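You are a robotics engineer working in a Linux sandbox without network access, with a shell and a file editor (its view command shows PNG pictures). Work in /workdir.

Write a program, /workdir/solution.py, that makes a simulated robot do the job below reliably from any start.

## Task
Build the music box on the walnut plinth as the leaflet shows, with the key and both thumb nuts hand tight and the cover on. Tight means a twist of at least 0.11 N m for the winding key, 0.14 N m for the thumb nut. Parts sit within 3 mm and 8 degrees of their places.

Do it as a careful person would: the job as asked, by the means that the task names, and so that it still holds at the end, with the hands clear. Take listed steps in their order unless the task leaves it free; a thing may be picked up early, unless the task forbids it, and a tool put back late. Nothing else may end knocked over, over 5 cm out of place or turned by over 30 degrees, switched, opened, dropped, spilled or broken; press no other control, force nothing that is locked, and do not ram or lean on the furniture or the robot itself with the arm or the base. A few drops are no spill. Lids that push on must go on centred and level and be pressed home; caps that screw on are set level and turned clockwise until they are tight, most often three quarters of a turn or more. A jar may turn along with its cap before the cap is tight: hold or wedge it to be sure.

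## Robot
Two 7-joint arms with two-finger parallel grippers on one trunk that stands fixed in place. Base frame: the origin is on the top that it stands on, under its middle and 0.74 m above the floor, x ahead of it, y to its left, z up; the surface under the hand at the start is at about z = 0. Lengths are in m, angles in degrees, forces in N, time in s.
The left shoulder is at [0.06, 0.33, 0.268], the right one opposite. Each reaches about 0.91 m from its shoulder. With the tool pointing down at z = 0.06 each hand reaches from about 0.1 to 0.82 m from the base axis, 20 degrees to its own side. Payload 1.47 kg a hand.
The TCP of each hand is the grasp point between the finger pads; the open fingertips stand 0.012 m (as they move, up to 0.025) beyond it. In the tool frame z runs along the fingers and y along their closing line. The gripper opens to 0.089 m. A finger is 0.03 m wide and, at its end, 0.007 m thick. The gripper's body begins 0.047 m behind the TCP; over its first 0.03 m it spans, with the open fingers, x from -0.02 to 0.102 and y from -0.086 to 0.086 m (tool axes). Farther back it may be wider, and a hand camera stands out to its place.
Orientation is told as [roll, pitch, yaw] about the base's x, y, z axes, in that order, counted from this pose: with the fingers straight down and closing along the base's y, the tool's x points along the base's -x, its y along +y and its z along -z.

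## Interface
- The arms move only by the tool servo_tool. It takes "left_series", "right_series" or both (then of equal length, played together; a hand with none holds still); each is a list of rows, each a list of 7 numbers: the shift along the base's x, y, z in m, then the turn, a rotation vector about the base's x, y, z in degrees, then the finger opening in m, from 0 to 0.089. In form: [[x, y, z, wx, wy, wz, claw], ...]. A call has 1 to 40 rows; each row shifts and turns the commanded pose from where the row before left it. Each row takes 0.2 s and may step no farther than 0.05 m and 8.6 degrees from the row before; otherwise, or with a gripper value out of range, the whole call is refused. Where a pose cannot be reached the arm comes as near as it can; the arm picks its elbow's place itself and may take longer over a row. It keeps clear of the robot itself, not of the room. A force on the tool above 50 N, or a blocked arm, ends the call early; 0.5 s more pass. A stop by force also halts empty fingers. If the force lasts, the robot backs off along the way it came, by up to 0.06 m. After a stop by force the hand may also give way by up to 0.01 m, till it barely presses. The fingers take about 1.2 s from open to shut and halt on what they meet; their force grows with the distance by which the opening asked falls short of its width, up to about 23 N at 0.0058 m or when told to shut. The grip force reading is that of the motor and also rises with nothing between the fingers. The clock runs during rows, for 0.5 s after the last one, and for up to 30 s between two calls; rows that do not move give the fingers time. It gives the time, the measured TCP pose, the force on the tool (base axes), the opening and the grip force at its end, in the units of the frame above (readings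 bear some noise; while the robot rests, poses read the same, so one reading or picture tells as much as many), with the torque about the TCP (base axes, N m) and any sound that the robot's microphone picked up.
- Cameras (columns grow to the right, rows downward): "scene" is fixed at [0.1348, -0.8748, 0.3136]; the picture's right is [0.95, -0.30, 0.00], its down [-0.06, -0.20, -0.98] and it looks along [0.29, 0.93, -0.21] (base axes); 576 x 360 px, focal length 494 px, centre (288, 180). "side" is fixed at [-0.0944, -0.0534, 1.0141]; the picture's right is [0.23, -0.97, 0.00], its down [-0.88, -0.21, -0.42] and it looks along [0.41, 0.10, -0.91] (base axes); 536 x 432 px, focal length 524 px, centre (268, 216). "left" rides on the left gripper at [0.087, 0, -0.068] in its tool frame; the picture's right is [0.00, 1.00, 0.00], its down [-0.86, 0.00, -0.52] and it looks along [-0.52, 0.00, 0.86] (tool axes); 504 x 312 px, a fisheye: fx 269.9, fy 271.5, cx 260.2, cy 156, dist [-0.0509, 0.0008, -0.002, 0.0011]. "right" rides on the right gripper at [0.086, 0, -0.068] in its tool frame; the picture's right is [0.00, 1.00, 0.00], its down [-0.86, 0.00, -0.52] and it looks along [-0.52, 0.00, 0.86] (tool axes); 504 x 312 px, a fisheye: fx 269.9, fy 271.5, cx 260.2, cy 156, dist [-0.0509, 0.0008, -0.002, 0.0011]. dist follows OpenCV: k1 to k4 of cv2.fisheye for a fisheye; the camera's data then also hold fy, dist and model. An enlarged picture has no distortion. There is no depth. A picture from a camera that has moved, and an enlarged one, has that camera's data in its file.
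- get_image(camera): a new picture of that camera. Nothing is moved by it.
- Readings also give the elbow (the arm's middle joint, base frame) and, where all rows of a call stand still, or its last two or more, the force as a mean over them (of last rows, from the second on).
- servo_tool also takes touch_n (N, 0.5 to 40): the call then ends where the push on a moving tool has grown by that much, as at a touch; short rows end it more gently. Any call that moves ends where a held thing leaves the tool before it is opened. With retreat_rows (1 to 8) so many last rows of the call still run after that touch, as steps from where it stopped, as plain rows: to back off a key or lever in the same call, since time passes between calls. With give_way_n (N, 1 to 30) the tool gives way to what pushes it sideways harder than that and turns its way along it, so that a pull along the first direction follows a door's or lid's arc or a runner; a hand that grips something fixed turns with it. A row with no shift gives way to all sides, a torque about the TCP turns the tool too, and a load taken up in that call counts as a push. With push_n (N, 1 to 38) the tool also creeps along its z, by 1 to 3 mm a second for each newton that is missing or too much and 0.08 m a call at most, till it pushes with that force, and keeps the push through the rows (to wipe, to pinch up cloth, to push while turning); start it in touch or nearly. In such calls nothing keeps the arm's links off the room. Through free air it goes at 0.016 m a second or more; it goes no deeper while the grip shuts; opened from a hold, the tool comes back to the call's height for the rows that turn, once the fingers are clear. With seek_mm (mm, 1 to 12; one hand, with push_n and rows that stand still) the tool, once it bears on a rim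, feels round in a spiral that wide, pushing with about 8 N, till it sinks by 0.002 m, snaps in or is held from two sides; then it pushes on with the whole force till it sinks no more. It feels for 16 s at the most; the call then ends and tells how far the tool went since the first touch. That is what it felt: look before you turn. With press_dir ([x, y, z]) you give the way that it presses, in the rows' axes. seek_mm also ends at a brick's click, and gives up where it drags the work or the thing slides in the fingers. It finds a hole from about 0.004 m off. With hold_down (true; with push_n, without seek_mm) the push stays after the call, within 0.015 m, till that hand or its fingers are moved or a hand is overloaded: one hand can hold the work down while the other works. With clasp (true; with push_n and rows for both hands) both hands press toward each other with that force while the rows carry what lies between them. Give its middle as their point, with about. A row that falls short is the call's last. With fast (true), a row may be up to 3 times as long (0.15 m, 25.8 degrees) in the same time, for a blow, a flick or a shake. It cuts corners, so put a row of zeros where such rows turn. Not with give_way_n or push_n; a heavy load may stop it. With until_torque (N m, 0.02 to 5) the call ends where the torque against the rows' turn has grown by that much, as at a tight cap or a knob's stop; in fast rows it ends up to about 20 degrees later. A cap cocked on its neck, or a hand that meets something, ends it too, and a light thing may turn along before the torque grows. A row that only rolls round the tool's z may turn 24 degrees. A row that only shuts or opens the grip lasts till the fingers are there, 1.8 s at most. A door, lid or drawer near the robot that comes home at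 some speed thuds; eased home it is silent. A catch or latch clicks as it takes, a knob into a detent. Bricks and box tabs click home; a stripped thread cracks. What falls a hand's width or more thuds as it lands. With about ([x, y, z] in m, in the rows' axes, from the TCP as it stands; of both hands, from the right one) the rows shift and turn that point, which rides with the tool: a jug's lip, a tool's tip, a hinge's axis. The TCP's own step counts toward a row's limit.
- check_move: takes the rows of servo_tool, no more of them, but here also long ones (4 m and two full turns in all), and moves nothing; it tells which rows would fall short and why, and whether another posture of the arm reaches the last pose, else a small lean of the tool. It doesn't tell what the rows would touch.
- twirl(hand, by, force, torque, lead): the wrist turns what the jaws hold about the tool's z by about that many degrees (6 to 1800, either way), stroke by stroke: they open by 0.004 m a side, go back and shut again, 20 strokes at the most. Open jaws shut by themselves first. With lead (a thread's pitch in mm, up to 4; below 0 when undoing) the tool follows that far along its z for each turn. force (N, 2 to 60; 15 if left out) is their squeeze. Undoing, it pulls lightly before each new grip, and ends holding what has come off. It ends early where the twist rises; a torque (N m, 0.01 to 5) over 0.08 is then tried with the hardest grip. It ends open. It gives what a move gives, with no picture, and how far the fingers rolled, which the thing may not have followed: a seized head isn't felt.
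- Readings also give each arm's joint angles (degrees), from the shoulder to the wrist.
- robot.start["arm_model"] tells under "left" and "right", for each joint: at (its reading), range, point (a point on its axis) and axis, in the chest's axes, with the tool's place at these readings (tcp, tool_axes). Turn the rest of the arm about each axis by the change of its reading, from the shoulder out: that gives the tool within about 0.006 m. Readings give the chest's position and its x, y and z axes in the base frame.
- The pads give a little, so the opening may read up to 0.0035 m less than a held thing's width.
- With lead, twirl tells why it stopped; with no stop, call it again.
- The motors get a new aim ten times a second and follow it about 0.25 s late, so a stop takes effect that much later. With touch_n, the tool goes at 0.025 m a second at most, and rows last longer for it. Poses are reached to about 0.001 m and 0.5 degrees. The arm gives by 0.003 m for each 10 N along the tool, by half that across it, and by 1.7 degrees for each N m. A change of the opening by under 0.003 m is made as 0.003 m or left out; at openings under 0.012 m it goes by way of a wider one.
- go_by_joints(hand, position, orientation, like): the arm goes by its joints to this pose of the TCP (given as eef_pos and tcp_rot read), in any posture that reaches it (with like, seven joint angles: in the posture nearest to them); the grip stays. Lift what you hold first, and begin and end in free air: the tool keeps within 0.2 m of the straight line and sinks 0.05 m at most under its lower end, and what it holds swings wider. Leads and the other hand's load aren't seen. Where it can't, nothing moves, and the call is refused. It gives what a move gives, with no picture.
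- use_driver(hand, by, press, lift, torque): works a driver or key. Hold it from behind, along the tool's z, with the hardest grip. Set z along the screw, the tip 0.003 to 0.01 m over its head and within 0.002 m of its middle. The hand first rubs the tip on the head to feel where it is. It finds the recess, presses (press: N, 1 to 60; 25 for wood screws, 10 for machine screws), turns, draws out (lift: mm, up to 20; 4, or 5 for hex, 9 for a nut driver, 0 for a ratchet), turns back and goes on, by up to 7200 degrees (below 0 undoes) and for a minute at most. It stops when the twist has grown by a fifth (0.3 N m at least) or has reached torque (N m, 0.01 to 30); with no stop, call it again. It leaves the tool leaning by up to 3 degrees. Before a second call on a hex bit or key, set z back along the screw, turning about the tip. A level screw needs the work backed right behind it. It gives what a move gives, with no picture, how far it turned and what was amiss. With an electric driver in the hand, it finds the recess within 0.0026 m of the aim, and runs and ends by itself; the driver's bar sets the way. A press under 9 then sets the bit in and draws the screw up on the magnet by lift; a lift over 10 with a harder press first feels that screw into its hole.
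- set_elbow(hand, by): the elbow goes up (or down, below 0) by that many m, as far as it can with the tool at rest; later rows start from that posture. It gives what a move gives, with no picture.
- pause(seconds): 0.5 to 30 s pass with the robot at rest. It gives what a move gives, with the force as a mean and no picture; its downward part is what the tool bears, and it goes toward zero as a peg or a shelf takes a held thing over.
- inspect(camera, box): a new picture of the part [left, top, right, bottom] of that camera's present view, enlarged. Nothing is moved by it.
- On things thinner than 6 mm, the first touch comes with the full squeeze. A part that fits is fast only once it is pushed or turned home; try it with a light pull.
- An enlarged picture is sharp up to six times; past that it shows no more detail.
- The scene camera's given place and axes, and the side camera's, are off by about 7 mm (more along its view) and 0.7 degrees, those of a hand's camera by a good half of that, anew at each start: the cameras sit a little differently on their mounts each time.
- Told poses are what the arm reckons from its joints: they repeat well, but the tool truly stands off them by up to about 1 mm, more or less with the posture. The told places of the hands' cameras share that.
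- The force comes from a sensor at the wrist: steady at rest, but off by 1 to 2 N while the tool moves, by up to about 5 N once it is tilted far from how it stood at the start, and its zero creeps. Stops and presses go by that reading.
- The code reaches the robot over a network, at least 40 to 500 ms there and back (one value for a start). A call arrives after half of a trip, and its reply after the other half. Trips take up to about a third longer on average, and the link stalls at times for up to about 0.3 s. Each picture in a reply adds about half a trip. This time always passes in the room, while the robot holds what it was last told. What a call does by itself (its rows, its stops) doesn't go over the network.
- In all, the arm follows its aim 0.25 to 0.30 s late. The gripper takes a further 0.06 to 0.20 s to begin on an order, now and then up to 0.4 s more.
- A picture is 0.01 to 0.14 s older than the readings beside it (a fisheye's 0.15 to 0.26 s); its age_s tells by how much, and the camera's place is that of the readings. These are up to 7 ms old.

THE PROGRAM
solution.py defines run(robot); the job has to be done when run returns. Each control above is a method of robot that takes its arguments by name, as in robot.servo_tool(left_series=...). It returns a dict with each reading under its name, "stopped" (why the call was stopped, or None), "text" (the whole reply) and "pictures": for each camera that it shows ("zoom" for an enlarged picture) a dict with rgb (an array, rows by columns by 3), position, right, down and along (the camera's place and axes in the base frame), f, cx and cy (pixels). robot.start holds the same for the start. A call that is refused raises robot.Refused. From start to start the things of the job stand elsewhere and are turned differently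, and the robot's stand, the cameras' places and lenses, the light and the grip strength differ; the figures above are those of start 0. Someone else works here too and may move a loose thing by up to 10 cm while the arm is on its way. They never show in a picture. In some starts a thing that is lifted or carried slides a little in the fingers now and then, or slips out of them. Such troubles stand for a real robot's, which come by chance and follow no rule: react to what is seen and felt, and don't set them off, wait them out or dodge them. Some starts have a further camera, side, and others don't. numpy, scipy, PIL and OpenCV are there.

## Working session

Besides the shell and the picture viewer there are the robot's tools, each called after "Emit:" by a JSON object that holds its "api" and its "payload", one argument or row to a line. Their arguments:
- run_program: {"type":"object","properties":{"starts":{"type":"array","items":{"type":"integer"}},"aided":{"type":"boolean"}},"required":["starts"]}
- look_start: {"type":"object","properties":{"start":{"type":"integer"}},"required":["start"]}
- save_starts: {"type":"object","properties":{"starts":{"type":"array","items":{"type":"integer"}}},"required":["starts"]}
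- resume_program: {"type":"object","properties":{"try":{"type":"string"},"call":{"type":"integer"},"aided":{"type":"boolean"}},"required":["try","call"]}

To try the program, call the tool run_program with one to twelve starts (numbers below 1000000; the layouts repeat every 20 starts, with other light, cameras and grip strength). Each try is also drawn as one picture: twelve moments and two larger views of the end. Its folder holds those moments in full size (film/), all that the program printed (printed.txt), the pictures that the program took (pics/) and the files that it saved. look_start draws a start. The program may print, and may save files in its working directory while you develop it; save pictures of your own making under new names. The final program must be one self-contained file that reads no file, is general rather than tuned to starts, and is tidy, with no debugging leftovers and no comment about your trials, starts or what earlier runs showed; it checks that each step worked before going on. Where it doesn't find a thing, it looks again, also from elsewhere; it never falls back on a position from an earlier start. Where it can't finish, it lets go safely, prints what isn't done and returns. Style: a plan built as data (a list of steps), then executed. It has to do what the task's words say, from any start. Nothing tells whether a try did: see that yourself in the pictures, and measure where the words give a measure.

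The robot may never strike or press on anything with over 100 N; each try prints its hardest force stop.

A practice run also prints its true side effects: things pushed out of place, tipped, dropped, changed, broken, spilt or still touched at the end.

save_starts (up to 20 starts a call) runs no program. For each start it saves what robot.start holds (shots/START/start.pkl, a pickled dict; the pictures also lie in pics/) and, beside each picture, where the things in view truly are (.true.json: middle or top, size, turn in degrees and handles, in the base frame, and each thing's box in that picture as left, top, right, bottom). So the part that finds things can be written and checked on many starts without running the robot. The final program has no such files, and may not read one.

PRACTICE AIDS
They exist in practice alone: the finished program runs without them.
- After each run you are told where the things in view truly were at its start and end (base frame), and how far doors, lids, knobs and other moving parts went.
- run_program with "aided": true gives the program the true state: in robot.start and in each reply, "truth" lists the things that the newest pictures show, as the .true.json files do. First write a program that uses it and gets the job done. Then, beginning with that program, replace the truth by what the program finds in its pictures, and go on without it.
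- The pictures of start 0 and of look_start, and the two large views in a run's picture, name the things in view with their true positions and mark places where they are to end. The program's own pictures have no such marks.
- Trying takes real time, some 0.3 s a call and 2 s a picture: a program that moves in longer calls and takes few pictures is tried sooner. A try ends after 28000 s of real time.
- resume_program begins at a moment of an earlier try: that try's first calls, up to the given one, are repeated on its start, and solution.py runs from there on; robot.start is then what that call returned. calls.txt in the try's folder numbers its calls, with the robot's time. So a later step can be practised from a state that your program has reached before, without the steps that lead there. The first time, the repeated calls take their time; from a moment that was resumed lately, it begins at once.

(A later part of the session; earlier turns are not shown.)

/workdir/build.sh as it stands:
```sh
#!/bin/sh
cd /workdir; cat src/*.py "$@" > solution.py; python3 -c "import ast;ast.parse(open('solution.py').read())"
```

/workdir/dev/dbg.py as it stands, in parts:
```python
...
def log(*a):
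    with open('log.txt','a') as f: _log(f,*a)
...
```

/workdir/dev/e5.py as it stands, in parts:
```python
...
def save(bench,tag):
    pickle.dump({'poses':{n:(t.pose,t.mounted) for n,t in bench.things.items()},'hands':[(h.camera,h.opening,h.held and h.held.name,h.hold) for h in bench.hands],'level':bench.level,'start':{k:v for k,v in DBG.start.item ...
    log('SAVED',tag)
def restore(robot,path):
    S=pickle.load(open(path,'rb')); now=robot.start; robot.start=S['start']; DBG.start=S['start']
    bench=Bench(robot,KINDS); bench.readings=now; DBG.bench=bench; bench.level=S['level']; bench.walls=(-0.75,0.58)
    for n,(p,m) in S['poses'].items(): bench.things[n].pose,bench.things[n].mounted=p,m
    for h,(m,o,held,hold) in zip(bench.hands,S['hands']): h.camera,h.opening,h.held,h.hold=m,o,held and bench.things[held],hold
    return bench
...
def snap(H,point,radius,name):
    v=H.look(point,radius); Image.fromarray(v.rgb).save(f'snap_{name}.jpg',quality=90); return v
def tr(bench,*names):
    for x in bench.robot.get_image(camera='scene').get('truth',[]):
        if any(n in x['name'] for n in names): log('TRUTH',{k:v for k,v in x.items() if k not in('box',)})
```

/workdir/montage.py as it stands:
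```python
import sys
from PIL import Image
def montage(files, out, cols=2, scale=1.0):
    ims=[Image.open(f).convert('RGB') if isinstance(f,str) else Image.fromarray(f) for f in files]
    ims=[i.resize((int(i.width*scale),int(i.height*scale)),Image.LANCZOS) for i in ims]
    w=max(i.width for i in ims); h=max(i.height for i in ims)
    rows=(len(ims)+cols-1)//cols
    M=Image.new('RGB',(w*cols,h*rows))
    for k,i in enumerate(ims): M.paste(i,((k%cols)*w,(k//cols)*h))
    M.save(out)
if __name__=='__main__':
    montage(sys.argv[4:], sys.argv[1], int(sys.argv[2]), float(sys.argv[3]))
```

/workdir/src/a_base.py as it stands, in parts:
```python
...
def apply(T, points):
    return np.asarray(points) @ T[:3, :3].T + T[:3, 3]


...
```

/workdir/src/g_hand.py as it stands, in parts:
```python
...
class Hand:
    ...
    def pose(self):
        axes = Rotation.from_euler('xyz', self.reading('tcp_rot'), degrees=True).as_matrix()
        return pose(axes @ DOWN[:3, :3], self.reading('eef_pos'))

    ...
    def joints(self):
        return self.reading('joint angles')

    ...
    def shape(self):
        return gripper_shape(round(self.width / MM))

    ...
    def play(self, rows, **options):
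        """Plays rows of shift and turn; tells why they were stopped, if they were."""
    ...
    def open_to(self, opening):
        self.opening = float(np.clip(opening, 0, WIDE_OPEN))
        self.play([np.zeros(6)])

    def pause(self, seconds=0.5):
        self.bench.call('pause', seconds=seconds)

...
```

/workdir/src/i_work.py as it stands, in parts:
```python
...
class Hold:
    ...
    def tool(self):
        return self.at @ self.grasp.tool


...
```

```bash
cd /workdir && cat > dev/see.sh <<'E'
#!/bin/sh
cd /workdir; d=$(ls -d runs/${1:-}* | tail -1); echo $d; tail -n +${2:-1} $d/log.txt | sed -E 's/ q \[[^]]*\]//; s/ +/ /g; s/-?0\. /0 /g' | cut -c1-260; python3 montage.py pics/t.png 4 0.8 $(ls -tr $d/*.jpg | tail -${3:-12})
E
chmod +x dev/see.sh; dev/see.sh
```

```text
runs/021_start15
[ 1 250.0 7] servo l 1 [0 0 0 0 0 0.] -> [429.8 43. 99.4] [0.0, -0.1, -150.0] F [-0.1, -0.2, 0.2] Tz 0.0 w 43.1 room 157 
[ 2 253.5 9] go_by l -> [420.3 35.7 69.3] [0.8, 0.5, 89.4] F [0.1, -0.1, 0.4] Tz 0.0 w 43.1 room 136 
[ 3 255.4 10] servo l 5 [ 0 0 -19. 0 0 0.] {'touch_n': 6} -> [420.6 35.8 50.3] [0.8, 0.5, 89.5] F [0.2, -0.1, 0.0] Tz 0.0 w 43.1 room 117 
[ 5 256.8 12] FIT 1 key [420.24 50.11 7.73] [104.36 0.54 -0.07] moved [0.11 0.17 0.12] [-0.01 -0.23 0.45] score 0.76
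[ 6 259.5 13] servo l 6 [ 0 0 -21. -0.14 -0.25 0.44] {'touch_n': 6} -> [419.8 35.4 29.3] [0.4, 0.5, 90.0] F [0.4, 0.1, 0.2] Tz 0.0 w 43.1 room 96 
[ 8 260.9 15] FIT 2 key [419.94 49.94 7.82] [104.52 0.45 0.09] moved [-0.27 -0.16 0.06] [ 0.15 -0.1 0.15] score 0.77
[ 9 263.3 16] servo l 5 [ 0 0 -4. 0 0 0.] {'touch_n': 4.0} -> [420.2 35.1 25.1] [0.4, 0.5, 90.0] F [0.0, -0.2, 0.2] Tz 0.0 w 42.8 room 92 
[ 10 264.8 18] servo l 1 [0 0 0 0 0 0.] -> [420.5 35.9 25.3] [0.4, 0.5, 90.0] F [-0.1, -0.1, 0.3] Tz 0.0 w 33.9 room 92 
[ 11 266.9 20] servo l 6 [ 0 0 20 0 0 0.] -> [420 35.8 45.6] [0.4, 0.6, 90.0] F [-0.2, -0.2, -0.1] Tz 0.0 w 33.9 room 112 
[ 13 268.3 23] FIT 3 key [419.76 49.79 28.36] [105.61 0.15 0.2 ] moved [0.36 0.04 0.14] [ 1.2 -0.3 0.11] score 0.77
[ 13 268.3 23] hold [-14.17 0.12 16.99] [-73.79 0.26 -90.21] planned [-14.49 0 17.16] [-75. 0 -90.]
[ 14 270.4 25] servo l 3 [ 0 0 25. 0 0 0.] -> [420.8 35.6 70.3] [0.6, 0.7, 90.0] F [-0.2, -0.1, -0.2] Tz 0.0 w 33.9 room 136 
[ 15 273.2 28] go_by l -> [380.5 5.4 141.2] [0.3, 53.7, 90.1] F [0.1, 0.1, -0.2] Tz -0.01 w 33.9 room 142 
[ 17 274.6 31] FIT 4 key [380.33 0.15 120.29] [54.29 0.19 0.21] moved [0.06 0.02 0.11] [ 1.68 -0.06 0.09] score 0.78
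[ 18 277.2 33] servo r 1 [0 0 0 0 0 0.] -> [ 299.6 -360.4 300.1] [-0.1, 0.1, 19.9] F [0.1, -0.5, -0.4] Tz 0.01 w 14.8 room 122 
[ 19 279.7 36] go_by r -> [ 381. -102.6 193.5] [54.2, 0.4, 0.4] F [0.1, -0.5, -0.6] Tz 0.04 w 14.8 room 149 
[ 20 283.4 40] servo r 14 [ 0 53. -37. 0 0 0.] {'touch_n': 6} -> [380.9 -49.1 157.2] [54.2, 0.3, 0.4] F [0.1, -0.5, -0.3] Tz 0.04 w 14.8 room 99 
[ 22 284.8 42] FIT 5 key [378.72 1.07 119.7 ] [53.91 0.11 0.32] moved [-1.6 0.96 -0.52] [-0.38 -0.08 0.12] score 0.72
[ 23 287.5 44] servo r 6 [ -2. 18. -14. 0 0 0.] {'touch_n': 6} -> [378.9 -31.2 143.5] [54.2, 0.2, 0.4] F [-0.3, -0.7, -0.4] Tz -0.02 w 14.8 room 85 
[ 25 288.9 47] FIT 6 key [378.58 1.15 119.64] [53.67 0.04 0.41] moved [-0.13 0.1 -0.02] [-0.24 -0.07 0.09] score 0.81
[ 26 290.6 48] servo r 1 [ 0 0 0 -0.53 -0.27 0.02] -> [378.8 -31.3 143.7] [53.7, -0.2, 0.4] F [-0.1, -0.7, -0.1] Tz 0.01 w 14.8 room 85 
[ 27 292.4 50] servo r 5 [ 0 3. -2. 0 0 0.] {'touch_n': 4.0} -> [378.9 -28.2 141.8] [53.6, -0.2, 0.4] F [-0.3, -0.4, -0.7] Tz -0.01 w 14.8 room 82 
[ 28 294.2 52] servo r 1 [0 0 0 0 0 0.] -> [379. -28.2 141.6] [53.6, -0.1, 0.3] F [0.0, -0.3, -0.5] Tz -0.04 w 5.3 room 83 
[ 29 295.7 54] servo l 1 [0 0 0 0 0 0.] -> [380.4 5.3 141.4] [0.2, 53.5, 90.0] F [-0.1, -0.2, 0.1] Tz 0.01 w 44.0 room 83 
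[ 30 298.6 57] servo l 10 [ 0 72. 53. 0 0 0.] -> [379.6 77.2 194.2] [0.2, 53.5, 90.1] F [0.0, -0.2, 0.1] Tz -0.01 w 44.0 room 111 
[ 31 305.1 64] go_by l -> [299.8 359.9 299.9] [-0.2, -0.2, -20.1] F [0.0, -0.2, 0.0] Tz 0.0 w 44.0 room 122 
[ 33 306.4 67] FIT 7 key [378.69 1.24 119.66] [54.08 -0.38 -1.14] moved [-0.08 0.05 -0.14] [ 0.41 -0.32 -1.65] score 0.74
[ 33 306.4 67] hold [ 0.08 -0.27 36.78] [-179.52 1.35 -179.23] planned [ 0 0 36.61] [180 0 180.]
[ 33 306.4 67] SAVED keyheld
[ 34 309.9 70] go_by r -> [307.1 34.1 110 ] [-0.4, 1.2, 91.2] F [0.3, -0.3, -0.1] Tz 0.01 w 4.8 room 170 
[ 35 311.6 72] servo r 4 [ 1. 0 -8. 0 0 0.] {'touch_n': 6} -> [308.9 34.1 101.8] [-0.3, 1.2, 91.1] F [0.0, -0.2, -0.2] Tz 0.01 w 4.8 room 161 
[ 39 314.9 77] FIT 8 key [309.37 33.3 65.13] [ 0.18 -0.3 90.06] moved [0 0.02 0.09] [ 0.15 0.02 -0.28] score 0.77
[ 39 314.9 77] FIT 9 bedplate [299.87 -20.42 23.29] [ -0.28 0.01 -89.5 ] moved [-0.63 0.3 0.14] [ 0 -0.01 0.22] score 0.69
[ 40 317.2 79] servo r 4 [-2. 1. -8. -0.29 0.09 0.45] {'touch_n': 6} -> [306.7 34.6 93.1] [-0.3, 1.6, 91.6] F [-0.2, -0.3, 0.1] Tz 0.01 w 4.8 room 152 
[ 44 320.4 84] FIT 10 key [307.29 33.54 56.79] [ 0.05 0.18 90.55] moved [-0.02 -0.1 0.06] [-0.08 -0.12 0 ] score 0.80
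[ 44 320.4 84] FIT 11 bedplate [300.04 -20.51 23.39] [ -0.26 0.02 -89.44] moved [ 0.17 -0.09 0.1 ] [ 0 -0.01 0.06] score 0.77
[ 45 322.1 85] servo r 1 [ 0 0 -1. 0 0 0.] -> [306.6 34.8 92.1] [-0.3, 1.6, 91.6] F [0.2, 0.0, -0.1] Tz 0.0 w 4.8 room 152 
[ 46 325.4 89] servo r 12 [ 1. 0 -5. 0 0 0.] {'touch_n': 4.0} -> [307.7 34.7 87.4] [-0.3, 1.6, 91.6] F [0.3, -0.3, -0.1] Tz 0.01 w 4.8 room 146 
[ 47 327.0 92] servo r 8 [ 0 0 -7. 0 0 0.] {'touch_n': 4} -> [307.9 34.9 85.1] [-0.2, 1.1, 91.5] F [0.5, -1.3, -0.2] Tz 0.0 w 4.8 room 145 stopped in row 4 (right hand): the force on the tool changed by as muc
[ 48 328.2 93] servo r 1 [ 0 -1. 0 0 0 0.] -> [307.9 34.7 85. ] [-0.2, 1.0, 91.6] F [0.6, 0.8, -0.2] Tz -0.01 w 4.8 room 144 
[ 49 329.9 96] servo r 6 [ 0 0 -5. 0 0 0.] {'touch_n': 6} -> [307.9 34.5 85. ] [-0.1, 1.1, 91.5] F [0.1, -0.1, 0.3] Tz 0.01 w 5.3 room 144 stopped in row 5 (right hand): the force on the tool changed by as muc
[ 50 331.9 99] servo r 6 [ 0 0 -5. 0 0 0.] {'touch_n': 9} -> [307.9 34.5 85. ] [0.0, 1.1, 91.5] F [0.2, -0.6, 0.2] Tz 0.01 w 5.3 room 144 stopped in row 5 (right hand): the force on the tool changed by as muc
[ 50 331.9 99] put 3.0161001805928818
[ 52 333.2 103] TRUTH {'name': 'winding key', 'centre': [0.309, 0.034, 0.06], 'size': [0.034, 0.012, 0.023], 'yaw': 91.0, 'tilt': 0, 'foot_top_z': [0.049, 0.072]}
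[ 52 333.2 103] SAVED keyon
```

View /workdir/pics/t.png

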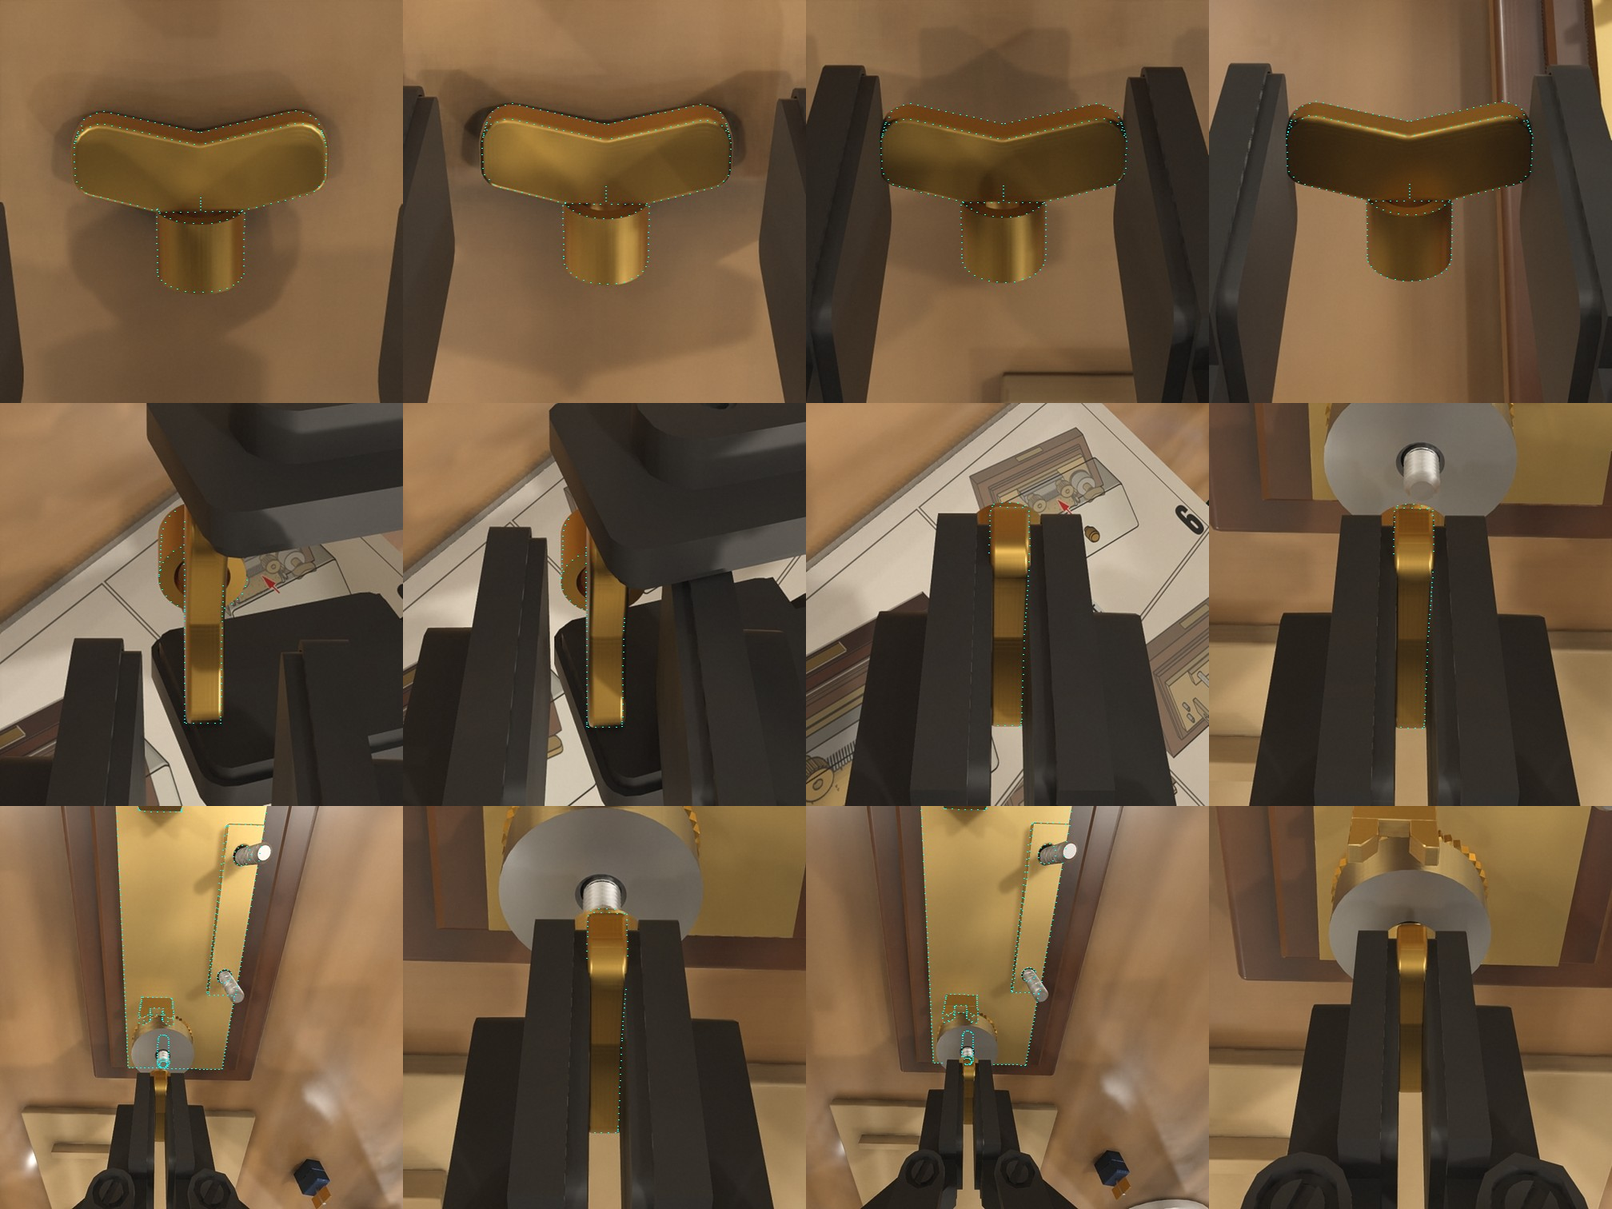

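```bash
cd /workdir && tail -1 runs/021_start15/calls.txt; tail -4 runs/021_start15/log.txt | cut -c1-200; cat > dev/r1.py <<'E'
def run(robot):
    bench=restore(robot,'/workdir/runs/021_start15/state_keyon.pkl'); L,R=bench.hands; T=bench.things
    log(R.chain.limits)
    t=T['winding key']
    def roll(a,step=15,**k):
        n=int(np.ceil(abs(a)/step)); return R.play([np.array([0,0,0,0,0,a/n])]*n,**k)
    for k in range(6):
        a=min(180,R.joints[6]-R.chain.limits[6,0]-10)
        for part in range(3):
            s=roll(-a/3,push_n=3,until_torque=0.2); log(bench.readings['right_wrist_torque'])
            if s: break
        tr(bench,'key','plinth')
        if s: break
        R.open_to(0.045); roll(180,24); R.open_to(0)
    log(bench.readings['text'])
    snap(R,apply(R.pose@R.hold,t.shape.middle),0.035,'on')
E
./build.sh dev/dbg.py dev/e5.py dev/r1.py
```

```text
207 334.1 s get_image
[  50  331.9    99] servo r 6 [ 0.  0. -5.  0.  0.  0.] {'touch_n': 9} -> [307.9  34.5  85. ] [0.0, 1.1, 91.5] F [0.2, -0.6, 0.2] Tz 0.01 w 5.3 q [ 47   8   9 133  -3  40 147] room 144 stopped in row 
[  50  331.9    99] put 3.0161001805928818
[  52  333.2   103] TRUTH {'name': 'winding key', 'centre': [0.309, 0.034, 0.06], 'size': [0.034, 0.012, 0.023], 'yaw': 91.0, 'tilt': 0, 'foot_top_z': [0.049, 0.072]}
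[  52  333.2   103] SAVED keyon
```

Emit:
{"api": "resume_program", "payload": {
  "try": "021_start15",
  "call": 207,
  "aided": true
}}

```text
start 15: the program ran to its end; ended at 339 s after 4 calls; force stops 1, the hardest at 50 N; side effects: mb key is still touched; picture: runs/022_start15/film.png
truly, at the start (base frame, m): walnut plinth middle [0.3, -0.02, 0.03], turned -90.0 degrees; bedplate middle [0.373, 0.22, 0.032], turned -90.0 degrees; spring barrel middle [0.301, 0.199, 0.016], turned -13.0 degrees; pinned cylinder middle [0.322, -0.24, 0.024], turned -87.0 degrees; fan governor middle [0.163, 0.196, 0.017], turned -13.0 degrees; steel comb middle [0.329, -0.343, 0.021], turned -87.0 degrees; clear cover middle [0.409, -0.28, 0.047], turned -87.0 degrees; winding key middle [0.39, 0.093, 0.005], turned -15.0 degrees; thumb nut middle [0.353, -0.147, 0.009], turned 67.0 degrees; thumb nut middle [0.264, -0.329, 0.017], turned -87.0 degrees; movement board middle [0.325, 0.22, 0.009], turned -90.0 degrees; music box leaflet middle [0.59, 0.0, 0.133], turned -88.0 degrees; cover board middle [0.347, -0.284, 0.016], turned -87.0 degrees; pen pot middle [0.65, 0.48, 0.049], turned -70.0 degrees
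truly, at the end (base frame, m): walnut plinth middle [0.3, -0.02, 0.03], turned -90.0 degrees; bedplate middle [0.3, -0.019, 0.039], turned -89.0 degrees; spring barrel middle [0.308, 0.035, 0.038], turned -27.0 degrees; pinned cylinder middle [0.322, -0.24, 0.024], turned -87.0 degrees; fan governor middle [0.163, 0.196, 0.017], turned -13.0 degrees; steel comb middle [0.329, -0.343, 0.021], turned -87.0 degrees; clear cover middle [0.409, -0.28, 0.047], turned -87.0 degrees; winding key middle [0.308, 0.035, 0.06], turned 49.0 degrees; thumb nut middle [0.353, -0.147, 0.009], turned 67.0 degrees; thumb nut middle [0.264, -0.329, 0.017], turned -87.0 degrees; movement board middle [0.325, 0.22, 0.009], turned -90.0 degrees; music box leaflet middle [0.59, 0.0, 0.133], turned -88.0 degrees; cover board middle [0.347, -0.284, 0.016], turned -87.0 degrees
```

```bash
cd /workdir && cut -c1-300 runs/022_start15/log.txt | grep -v ^truth
```

```text
[   0  334.1    86] [[-175.  175.]
 [-116.  118.]
 [-175.  175.]
 [  -3.  181.]
 [-175.  175.]
 [ -95.  178.]
 [-175.  175.]]
[   1  336.0    89] servo r 4 [  0.   0.   0.   0.   0. -60.] {'push_n': 3, 'until_torque': 0.2} -> [308.4  35.3  83.1] [2.0, 3.3, 48.9] F [-1.2, -0.2, 0.4] Tz -0.02 w 5.3 q [ 87  12 -33 130  12  44 177] room 142 stopped in row 4 (right hand): the force on the tool passed its limit  stops so far: 1,
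[   1  336.0    89] [-0.06, -0.08, -0.02]
[   1  336.0    90] TRUTH {'name': 'walnut plinth', 'centre': [0.3, -0.02, 0.03], 'size': [0.19, 0.11, 0.06], 'yaw': -90.0, 'tilt': 0, 'foot_top_z': [0.0, 0.06]}
[   1  336.0    90] TRUTH {'name': 'winding key', 'centre': [0.308, 0.035, 0.06], 'size': [0.034, 0.012, 0.023], 'yaw': 49.0, 'tilt': 0, 'foot_top_z': [0.049, 0.072]}
[   1  336.0    90] time_s: 336.0
left_eef_pos: [0.2998, 0.3598, 0.2999]
left_tcp_rot: [-0.2, -0.1, -20.1]
left_force: [-0.2, -0.4, 0.1]
left_wrist_torque: [0.08, -0.03, 0.0]
left_grip_width: 0.044
left_grasp_force: 0.0
left_joint angles: [-6.3, -48.1, -0.6, 143.7, -0.3, 84.4, 153.1]
left_elbow: [-0.1219, 0.31, 0.5028]
right_eef_pos: [0.3084, 0.0353, 0.0831]
right_tcp_rot: [2.0, 3.3, 48.9]
right_force: [-1.2, -0.2, 0.4]
right_wrist_torque: [-0.06, -0.08, -0.02]
right_grip_width: 0.0053
right_grasp_force: 22.7
right_joint angles: [87.4, 11.5, -32.7, 130.5, 12.4, 43.5, 177.0]
right_elbow: [0.0931, -0.2301, 0.546]
right joints allow a turn about the tool's z of: [0.0, -360.0]
chest position: [-0.0001, -0.0001, 0.2679]
chest axes: [[1.0, 0.0, 0.0], [0.0, 1.0, 0.0], [0.0, 0.0, 1.0]]
stops so far: 1, the hardest at 50 N
stopped in row 4 (right hand): the force on the tool passed its limit at 50 N (the readings are from after the stop); the commanded pose is now the measured one
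```

```bash
cd /workdir && cat > dev/r1.py <<'E'
def roll(H,a,step=15,**k):
    n=int(np.ceil(abs(a)/step)); return H.play([np.array([0,0,0,0,0,-a/n])]*n,**k)
def run(robot):
    bench=restore(robot,'/workdir/runs/021_start15/state_keyon.pkl'); L,R=bench.hands; T=bench.things
    t=T['winding key']; sg=np.sign(R.chain.axes[6]@R.chain.tool[:3,2]); log(sg)
    for k in range(8):
        R.open_to(0.045); roll(R,-180,20); R.open_to(0)
        for part in range(3):
            s=roll(R,60 if k or part else 40,push_n=3,until_torque=0.12); log(bench.readings['right_wrist_torque'])
            if s: break
        tr(bench,'key','plinth')
        if s: break
    save(bench,'snug')
    for k in range(10):
        roll(R,3); R.pause(); log(bench.readings['right_wrist_torque']); tr(bench,'key','plinth')
    snap(R,apply(R.pose@R.hold,t.shape.middle),0.035,'on')
E
python3 - <<'E'
s=open('/workdir/dev/e5.py').read()
s=s.replace("log('TRUTH',{k:v for k,v in x.items() if k not in('box',)})","log('TRUTH',x['name'],x['centre'],x['yaw'],x['tilt'])")
open('/workdir/dev/e5.py','w').write(s)
E
./build.sh dev/dbg.py dev/e5.py dev/r1.py
```

```text
(no output)
```

Emit:
{"api": "resume_program", "payload": {
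  "try": "021_start15",
  "call": 207,
  "aided": true
}}

```text
start 15: the program ran to its end; ended at 448 s after 79 calls; force stops 0; side effects: mb key is still touched; picture: runs/023_start15/film.png
truly, at the start (base frame, m): walnut plinth middle [0.3, -0.02, 0.03], turned -90.0 degrees; bedplate middle [0.373, 0.22, 0.032], turned -90.0 degrees; spring barrel middle [0.301, 0.199, 0.016], turned -13.0 degrees; pinned cylinder middle [0.322, -0.24, 0.024], turned -87.0 degrees; fan governor middle [0.163, 0.196, 0.017], turned -13.0 degrees; steel comb middle [0.329, -0.343, 0.021], turned -87.0 degrees; clear cover middle [0.409, -0.28, 0.047], turned -87.0 degrees; winding key middle [0.39, 0.093, 0.005], turned -15.0 degrees; thumb nut middle [0.353, -0.147, 0.009], turned 67.0 degrees; thumb nut middle [0.264, -0.329, 0.017], turned -87.0 degrees; movement board middle [0.325, 0.22, 0.009], turned -90.0 degrees; music box leaflet middle [0.59, 0.0, 0.133], turned -88.0 degrees; cover board middle [0.347, -0.284, 0.016], turned -87.0 degrees; pen pot middle [0.65, 0.48, 0.049], turned -70.0 degrees
truly, at the end (base frame, m): walnut plinth middle [0.3, -0.02, 0.03], turned -90.0 degrees; bedplate middle [0.301, -0.02, 0.039], turned -91.0 degrees; spring barrel middle [0.31, 0.034, 0.038], turned -29.0 degrees; pinned cylinder middle [0.322, -0.24, 0.024], turned -87.0 degrees; fan governor middle [0.163, 0.196, 0.017], turned -13.0 degrees; steel comb middle [0.329, -0.343, 0.021], turned -87.0 degrees; clear cover middle [0.409, -0.28, 0.047], turned -87.0 degrees; winding key middle [0.31, 0.034, 0.057], turned 47.0 degrees; thumb nut middle [0.353, -0.147, 0.009], turned 67.0 degrees; thumb nut middle [0.264, -0.329, 0.017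], turned -87.0 degrees; movement board middle [0.325, 0.22, 0.009], turned -90.0 degrees; music box leaflet middle [0.59, 0.0, 0.133], turned -88.0 degrees; cover board middle [0.347, -0.284, 0.016], turned -87.0 degrees
```

```bash
cd /workdir && sed -E 's/ +/ /g; s/-?0\. /0 /g' runs/023_start15/log.txt | cut -c1-250 | grep -v ^truth
```

```text
[ 0 334.1 0] 1.0
[ 1 336.2 3] servo r 1 [0 0 0 0 0 0.] -> [307.9 34.6 85.2] [0.1, 1.7, 91.6] F [0.3, -0.3, -0.3] Tz 0.01 w 44.8 q [ 47 8 9 132 -3 41 147] room 144 
[ 2 338.9 5] servo r 9 [ 0 0 0 0 0 180.] -> [307.5 34.2 85.2] [0.0, 1.5, -88.2] F [0.1, -0.2, 0.0] Tz 0.01 w 44.8 q [ 31 8 24 135 -4 37 -34] room 144 
[ 3 340.8 7] servo r 1 [0 0 0 0 0 0.] -> [307.6 34.1 85.1] [0.0, 1.5, -88.4] F [0.1, 0.0, -0.1] Tz 0.01 w 4.8 q [ 31 8 24 135 -4 37 -34] room 144 
[ 4 342.3 10] servo r 3 [ 0 0 0 0 0 -40.] {'push_n': 3, 'until_torque': 0.12} -> [307.7 34.2 85. ] [0.1, 1.5, -128.6] F [-0.7, -1.2, 2.5] Tz 0.02 w 4.8 q [ 35 7 21 135 -5 36 8] room 143 
[ 4 342.3 10] [0.0, -0.03, 0.02]
[ 5 344.0 13] servo r 4 [ 0 0 0 0 0 -60.] {'push_n': 3, 'until_torque': 0.12} -> [307.7 34. 84.8] [0.0, 1.6, 171.4] F [-0.1, -1.3, 2.9] Tz 0.02 w 4.8 q [ 40 8 16 134 -6 38 69] room 144 
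[ 5 344.0 13] [-0.01, 0.05, 0.02]
[ 6 345.8 17] servo r 4 [ 0 0 0 0 0 -60.] {'push_n': 3, 'until_torque': 0.12} -> [307.8 34.2 84.7] [0.1, 1.7, 111.4] F [-1.5, -1.8, 4.8] Tz 0.02 w 4.8 q [ 45 8 11 133 -5 40 128] room 143 
[ 6 345.8 17] [0.0, 0.01, 0.02]
[ 6 345.8 18] TRUTH walnut plinth [0.3, -0.02, 0.03] -90.0 0
[ 6 345.8 18] TRUTH winding key [0.309, 0.034, 0.06] -69.0 0
[ 7 348.4 21] servo r 1 [0 0 0 0 0 0.] -> [307.8 34.2 84.7] [0.1, 1.6, 111.2] F [0.0, -0.4, 0.0] Tz 0.0 w 44.8 q [ 45 8 11 133 -5 40 128] room 144 
[ 8 351.1 23] servo r 9 [ 0 0 0 0 0 180.] -> [308.2 34.3 83.1] [0.1, 1.5, -68.3] F [0.5, 0.1, -0.1] Tz 0.01 w 44.8 q [ 28 8 28 135 -4 37 -53] room 142 
[ 9 353.0 25] servo r 1 [0 0 0 0 0 0.] -> [308. 33.9 83.3] [0.1, 1.5, -68.4] F [0.1, -0.2, 0.2] Tz 0.02 w 5.3 q [ 28 8 28 135 -4 37 -53] room 142 
[ 10 354.8 29] servo r 4 [ 0 0 0 0 0 -60.] {'push_n': 3, 'until_torque': 0.12} -> [307.8 33.9 83.1] [0.2, 1.6, -128.5] F [-0.9, -0.6, 3.1] Tz 0.03 w 5.3 q [ 34 8 22 135 -5 36 8] room 142 
[ 10 354.8 29] [-0.03, 0.06, 0.03]
[ 11 356.4 32] servo r 4 [ 0 0 0 0 0 -60.] {'push_n': 3, 'until_torque': 0.12} -> [307.8 34.1 82.9] [0.2, 1.7, 171.3] F [-0.8, -0.9, 3.3] Tz 0.02 w 5.3 q [ 39 8 17 134 -6 38 70] room 142 
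[ 11 356.4 32] [0.01, 0.03, 0.02]
[ 12 358.1 34] servo r 4 [ 0 0 0 0 0 -60.] {'push_n': 3, 'until_torque': 0.12} -> [308. 34.3 82.8] [0.1, 1.7, 111.4] F [-0.2, -0.9, 3.3] Tz 0.02 w 5.3 q [ 44 9 12 133 -5 40 129] room 142 
[ 12 358.1 34] [0.03, 0.03, 0.02]
[ 12 358.1 35] TRUTH walnut plinth [0.3, -0.02, 0.03] -90.0 0
[ 12 358.1 35] TRUTH winding key [0.309, 0.034, 0.06] 111.0 0
[ 13 360.6 38] servo r 1 [0 0 0 0 0 0.] -> [307.9 34.5 81.8] [0.1, 1.7, 111.4] F [-0.3, -0.5, -0.1] Tz 0.01 w 44.8 q [ 44 9 12 133 -5 40 129] room 141 
[ 14 363.2 39] servo r 9 [ 0 0 0 0 0 180.] -> [307.9 33.9 81.3] [-0.1, 1.5, -68.3] F [0.0, -0.3, -0.3] Tz 0.01 w 44.8 q [ 26 9 29 135 -5 37 -53] room 141 
[ 15 365.1 41] servo r 1 [0 0 0 0 0 0.] -> [308. 34.6 82.7] [-0.1, 1.6, -68.4] F [-1.3, -0.6, 3.2] Tz 0.0 w 5.3 q [ 26 9 29 135 -5 37 -53] room 142 
[ 16 366.9 44] servo r 4 [ 0 0 0 0 0 -60.] {'push_n': 3, 'until_torque': 0.12} -> [308.1 34.5 82.5] [-0.1, 1.5, -128.8] F [-0.6, -1.8, 2.7] Tz 0.03 w 5.3 q [ 32 8 23 135 -5 36 8] room 142 
[ 16 366.9 44] [0.05, 0.01, 0.03]
[ 17 368.7 48] servo r 4 [ 0 0 0 0 0 -60.] {'push_n': 3, 'until_torque': 0.12} -> [308.1 34.4 82.4] [0.0, 1.6, 171.3] F [-0.1, -1.6, 3.1] Tz 0.02 w 5.3 q [ 38 8 18 135 -6 37 70] room 141 
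[ 17 368.7 48] [0.05, 0.04, 0.02]
[ 18 370.4 51] servo r 4 [ 0 0 0 0 0 -60.] {'push_n': 3, 'until_torque': 0.12} -> [308. 34.3 82.2] [-0.1, 1.7, 111.2] F [-0.7, -1.3, 3.4] Tz 0.03 w 5.3 q [ 43 9 13 133 -5 40 129] room 141 
[ 18 370.4 51] [-0.01, 0.03, 0.03]
[ 18 370.4 52] TRUTH walnut plinth [0.3, -0.02, 0.03] -90.0 0
[ 18 370.4 52] TRUTH winding key [0.309, 0.034, 0.059] -69.0 0
[ 19 372.7 54] servo r 1 [0 0 0 0 0 0.] -> [308.2 34.5 81.4] [-0.1, 1.7, 111.7] F [-0.2, -0.1, 0.0] Tz 0.01 w 44.8 q [ 43 9 13 133 -5 39 129] room 140 
[ 20 375.4 55] servo r 9 [ 0 0 0 0 0 180.] -> [308. 34. 80.5] [0.0, 1.6, -68.3] F [0.3, -0.5, 0.3] Tz 0.01 w 44.8 q [ 25 9 30 135 -5 37 -53] room 139 
[ 21 377.3 57] servo r 1 [0 0 0 0 0 0.] -> [307.7 34.7 82.3] [0.1, 1.7, -68.6] F [-0.8, -0.4, 3.3] Tz -0.01 w 4.8 q [ 25 9 30 135 -5 37 -52] room 141 
[ 22 379.1 61] servo r 4 [ 0 0 0 0 0 -60.] {'push_n': 3, 'until_torque': 0.12} -> [308. 34.7 82. ] [0.0, 1.6, -128.4] F [-1.1, -1.3, 2.8] Tz 0.03 w 5.3 q [ 32 8 24 135 -6 36 8] room 141 
[ 22 379.1 61] [0.05, 0.02, 0.03]
[ 23 380.8 64] servo r 4 [ 0 0 0 0 0 -60.] {'push_n': 3, 'until_torque': 0.12} -> [308. 34.6 81.9] [0.1, 1.7, 171.3] F [-0.8, -1.3, 3.1] Tz 0.02 w 5.3 q [ 38 8 18 134 -7 37 70] room 140 
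[ 23 380.8 64] [0.06, 0.0, 0.02]
[ 24 382.5 66] servo r 4 [ 0 0 0 0 0 -60.] {'push_n': 3, 'until_torque': 0.12} -> [308.1 34.3 81.7] [0.0, 1.7, 111.2] F [-1.1, -1.1, 3.3] Tz 0.02 w 5.3 q [ 43 9 13 133 -5 40 129] room 141 
[ 24 382.5 66] [0.09, -0.01, 0.02]
[ 24 382.5 67] TRUTH walnut plinth [0.3, -0.02, 0.03] -90.0 0
[ 24 382.5 67] TRUTH winding key [0.309, 0.034, 0.059] 111.0 0
[ 25 384.7 69] servo r 1 [0 0 0 0 0 0.] -> [308. 34.4 80.8] [0.0, 1.7, 111.7] F [-0.2, -0.6, 0.2] Tz 0.01 w 44.8 q [ 43 9 13 133 -6 39 129] room 140 
[ 26 387.4 71] servo r 9 [ 0 0 0 0 0 180.] -> [307.5 33.9 80.9] [-0.1, 1.7, -68.4] F [-0.1, -0.5, 0.2] Tz 0.01 w 44.8 q [ 24 9 31 135 -5 37 -53] room 140 
[ 27 389.3 73] servo r 1 [0 0 0 0 0 0.] -> [307.6 34.4 82. ] [0.0, 1.7, -68.4] F [-0.4, -0.7, 2.8] Tz -0.01 w 5.3 q [ 25 9 31 135 -5 37 -53] room 141 
[ 28 391.0 76] servo r 4 [ 0 0 0 0 0 -60.] {'push_n': 3, 'until_torque': 0.12} -> [307.6 34.4 81.8] [0.0, 1.7, -128.7] F [-0.6, -1.6, 2.6] Tz 0.03 w 5.3 q [ 31 8 25 136 -6 36 9] room 140 
[ 28 391.0 76] [0.04, 0.03, 0.03]
[ 29 392.7 79] servo r 4 [ 0 0 0 0 0 -60.] {'push_n': 3, 'until_torque': 0.12} -> [307.6 34.4 81.7] [0.0, 1.7, 171.3] F [-0.5, -1.2, 3.4] Tz 0.03 w 5.3 q [ 37 8 19 135 -7 37 70] room 141 
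[ 29 392.7 79] [0.07, 0.07, 0.03]
[ 30 394.4 83] servo r 4 [ 0 0 0 0 0 -60.] {'push_n': 3, 'until_torque': 0.12} -> [307.6 34.4 81.5] [-0.1, 1.8, 111.2] F [-1.0, -1.5, 3.4] Tz 0.03 w 5.3 q [ 42 9 14 133 -6 40 129] room 141 
[ 30 394.4 83] [0.1, -0.01, 0.03]
[ 30 394.4 84] TRUTH walnut plinth [0.3, -0.02, 0.03] -90.0 0
[ 30 394.4 84] TRUTH winding key [0.309, 0.034, 0.058] -69.0 0
[ 31 396.8 86] servo r 1 [0 0 0 0 0 0.] -> [307.5 34.5 80.3] [-0.1, 1.8, 111.7] F [0.1, -0.5, 0.4] Tz 0.01 w 44.8 q [ 42 9 14 133 -6 39 129] room 139 
[ 32 399.5 88] servo r 9 [ 0 0 0 0 0 180.] -> [308.2 34.2 80.2] [0.1, 1.8, -68.3] F [0.0, -0.5, 0.1] Tz 0.01 w 44.8 q [ 24 9 31 135 -5 36 -53] room 139 
[ 33 401.4 90] servo r 1 [0 0 0 0 0 0.] -> [308.1 34.5 81.5] [0.1, 1.8, -68.6] F [-0.5, -0.8, 2.2] Tz 0.01 w 4.8 q [ 24 9 31 135 -5 36 -52] room 140 
[ 34 403.1 93] servo r 4 [ 0 0 0 0 0 -60.] {'push_n': 3, 'until_torque': 0.12} -> [308.1 34.5 81.2] [0.0, 1.7, -128.3] F [0.3, -0.5, 0.4] Tz -0.01 w 5.3 q [ 31 8 25 136 -6 36 9] room 140 
[ 34 403.1 93] [0.08, -0.05, -0.01]
[ 35 405.0 97] servo r 4 [ 0 0 0 0 0 -60.] {'push_n': 3, 'until_torque': 0.12} -> [308.1 34.4 81. ] [-0.2, 1.8, 171.3] F [-0.8, -0.9, 3.1] Tz 0.03 w 5.3 q [ 37 8 19 135 -7 37 70] room 140 
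[ 35 405.0 97] [-0.03, -0.02, 0.03]
[ 36 406.7 100] servo r 4 [ 0 0 0 0 0 -60.] {'push_n': 3, 'until_torque': 0.12} -> [308.1 34.4 80.8] [-0.1, 1.8, 111.5] F [-0.9, -1.5, 3.7] Tz 0.02 w 5.3 q [ 42 9 14 133 -6 39 129] room 139 
[ 36 406.7 100] [0.07, 0.0, 0.02]
[ 36 406.7 101] TRUTH walnut plinth [0.3, -0.02, 0.03] -90.0 0
[ 36 406.7 101] TRUTH winding key [0.309, 0.034, 0.058] 111.0 0
[ 37 409.0 103] servo r 1 [0 0 0 0 0 0.] -> [307.9 34.1 80 ] [-0.1, 1.8, 111.5] F [-0.1, -0.5, 0.3] Tz 0.01 w 44.8 q [ 42 9 14 133 -6 39 129] room 139 
[ 38 411.7 105] servo r 9 [ 0 0 0 0 0 180.] -> [307.6 34.4 79.7] [0.0, 1.6, -68.2] F [0.1, -0.8, -0.1] Tz 0.01 w 44.8 q [ 24 9 31 135 -6 36 -52] room 139 
[ 39 413.6 107] servo r 1 [0 0 0 0 0 0.] -> [307.8 34.8 81.2] [0.0, 1.6, -68.5] F [-0.4, -1.0, 2.9] Tz -0.01 w 5.3 q [ 24 9 31 135 -6 37 -52] room 140 
[ 40 415.2 110] servo r 4 [ 0 0 0 0 0 -60.] {'push_n': 3, 'until_torque': 0.12} -> [307.1 34.9 81. ] [-0.1, 1.6, -103.4] F [-2.7, -0.4, 0.6] Tz -0.14 w 4.8 q [ 28 8 28 135 -6 36 -17] room 139 stopped in row 4 (right hand): the torque grew by the amou
[ 40 415.2 110] [0.25, 0.02, -0.14]
[ 40 415.2 111] TRUTH walnut plinth [0.3, -0.02, 0.03] -90.0 0
[ 40 415.2 111] TRUTH winding key [0.308, 0.034, 0.057] 76.0 0
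[ 40 415.2 111] SAVED snug
[ 41 416.9 113] servo r 1 [ 0 0 0 0 0 -3.] -> [308.7 34.4 80.9] [-0.1, 1.6, -105.7] F [0.6, -2.0, 0.5] Tz 0.21 w 5.3 q [ 28 8 27 135 -6 36 -15] room 140 
[ 42 418.2 115] [0.23, -0.07, 0.16]
[ 42 418.2 116] TRUTH walnut plinth [0.3, -0.02, 0.03] -90.0 0
[ 42 418.2 116] TRUTH winding key [0.31, 0.034, 0.057] 74.0 0
[ 43 419.9 118] servo r 1 [ 0 0 0 0 0 -3.] -> [308.6 34.5 80.9] [0.0, 1.6, -108.6] F [1.2, -1.6, 0.1] Tz 0.24 w 5.3 q [ 28 8 27 135 -6 36 -12] room 140 
[ 44 421.2 121] [0.1, -0.02, 0.17]
[ 44 421.2 122] TRUTH walnut plinth [0.3, -0.02, 0.03] -90.0 0
[ 44 421.2 122] TRUTH winding key [0.31, 0.034, 0.057] 71.0 0
[ 45 422.8 124] servo r 1 [ 0 0 0 0 0 -3.] -> [308.6 34.5 80.9] [0.0, 1.6, -111.6] F [0.9, -0.8, 0.1] Tz 0.31 w 5.3 q [ 29 8 27 135 -6 36 -9] room 140 
[ 46 424.2 126] [0.1, -0.03, 0.18]
[ 46 424.2 127] TRUTH walnut plinth [0.3, -0.02, 0.03] -90.0 0
[ 46 424.2 127] TRUTH winding key [0.31, 0.034, 0.057] 68.0 0
[ 47 425.8 130] servo r 1 [ 0 0 0 0 0 -3.] -> [308.7 34.5 80.9] [0.0, 1.6, -114.4] F [0.4, -1.0, 0.4] Tz 0.31 w 5.3 q [ 29 8 26 135 -6 36 -6] room 140 
[ 48 427.1 132] [0.06, -0.02, 0.2]
[ 48 427.1 133] TRUTH walnut plinth [0.3, -0.02, 0.03] -90.0 0
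[ 48 427.1 133] TRUTH winding key [0.31, 0.034, 0.057] 66.0 0
[ 49 428.9 136] servo r 1 [ 0 0 0 0 0 -3.] -> [308.7 34.5 80.9] [0.0, 1.5, -117.5] F [0.7, -0.5, 0.4] Tz 0.39 w 5.3 q [ 29 8 26 135 -6 36 -2] room 140 
[ 50 430.2 138] [0.11, -0.03, 0.24]
[ 50 430.2 139] TRUTH walnut plinth [0.3, -0.02, 0.03] -90.0 0
[ 50 430.2 139] TRUTH winding key [0.31, 0.034, 0.057] 62.0 0
[ 51 431.9 141] servo r 1 [ 0 0 0 0 0 -3.] -> [308.7 34.5 80.9] [0.0, 1.5, -120.3] F [0.3, -0.8, 0.2] Tz 0.38 w 5.3 q [ 30 8 26 135 -6 36 0] room 140 
[ 52 433.2 143] [0.1, 0.02, 0.24]
[ 52 433.2 144] TRUTH walnut plinth [0.3, -0.02, 0.03] -90.0 0
[ 52 433.2 144] TRUTH winding key [0.31, 0.034, 0.057] 60.0 0
[ 53 434.9 147] servo r 1 [ 0 0 0 0 0 -3.] -> [308.7 34.5 80.8] [0.1, 1.5, -123.2] F [1.0, -0.6, 0.1] Tz 0.43 w 5.3 q [ 30 8 26 135 -6 36 3] room 140 
[ 54 436.2 149] [0.01, 0.04, 0.28]
[ 54 436.2 150] TRUTH walnut plinth [0.3, -0.02, 0.03] -90.0 0
[ 54 436.2 150] TRUTH winding key [0.31, 0.034, 0.057] 57.0 0
[ 55 437.9 152] servo r 1 [ 0 0 0 0 0 -3.] -> [308.7 34.5 80.8] [0.2, 1.5, -126.2] F [0.8, -1.3, 0.0] Tz 0.51 w 5.3 q [ 30 8 25 135 -6 36 7] room 140 
[ 56 439.2 155] [0.1, -0.02, 0.33]
[ 56 439.2 156] TRUTH walnut plinth [0.3, -0.02, 0.03] -90.0 0
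[ 56 439.2 156] TRUTH winding key [0.31, 0.034, 0.057] 54.0 0
[ 57 440.9 158] servo r 1 [ 0 0 0 0 0 -3.] -> [308.6 34.5 80.9] [0.2, 1.5, -129.1] F [2.9, -0.5, 0.2] Tz 0.54 w 5.6 q [ 31 8 25 135 -7 36 10] room 140 
[ 58 442.2 160] [-0.1, 0.04, 0.39]
[ 58 442.2 161] TRUTH walnut plinth [0.3, -0.02, 0.03] -90.0 0
[ 58 442.2 161] TRUTH winding key [0.31, 0.034, 0.058] 51.0 0
[ 59 443.9 164] servo r 1 [ 0 0 0 0 0 -3.] -> [308.7 34.5 80.8] [0.3, 1.5, -132.3] F [1.7, -1.0, 0.3] Tz 0.55 w 5.6 q [ 31 8 25 135 -7 36 13] room 140 
[ 60 445.2 166] [-0.03, 0.03, 0.4]
[ 60 445.2 167] TRUTH walnut plinth [0.3, -0.02, 0.03] -90.0 0
[ 60 445.2 167] TRUTH winding key [0.31, 0.034, 0.057] 48.0 0
```

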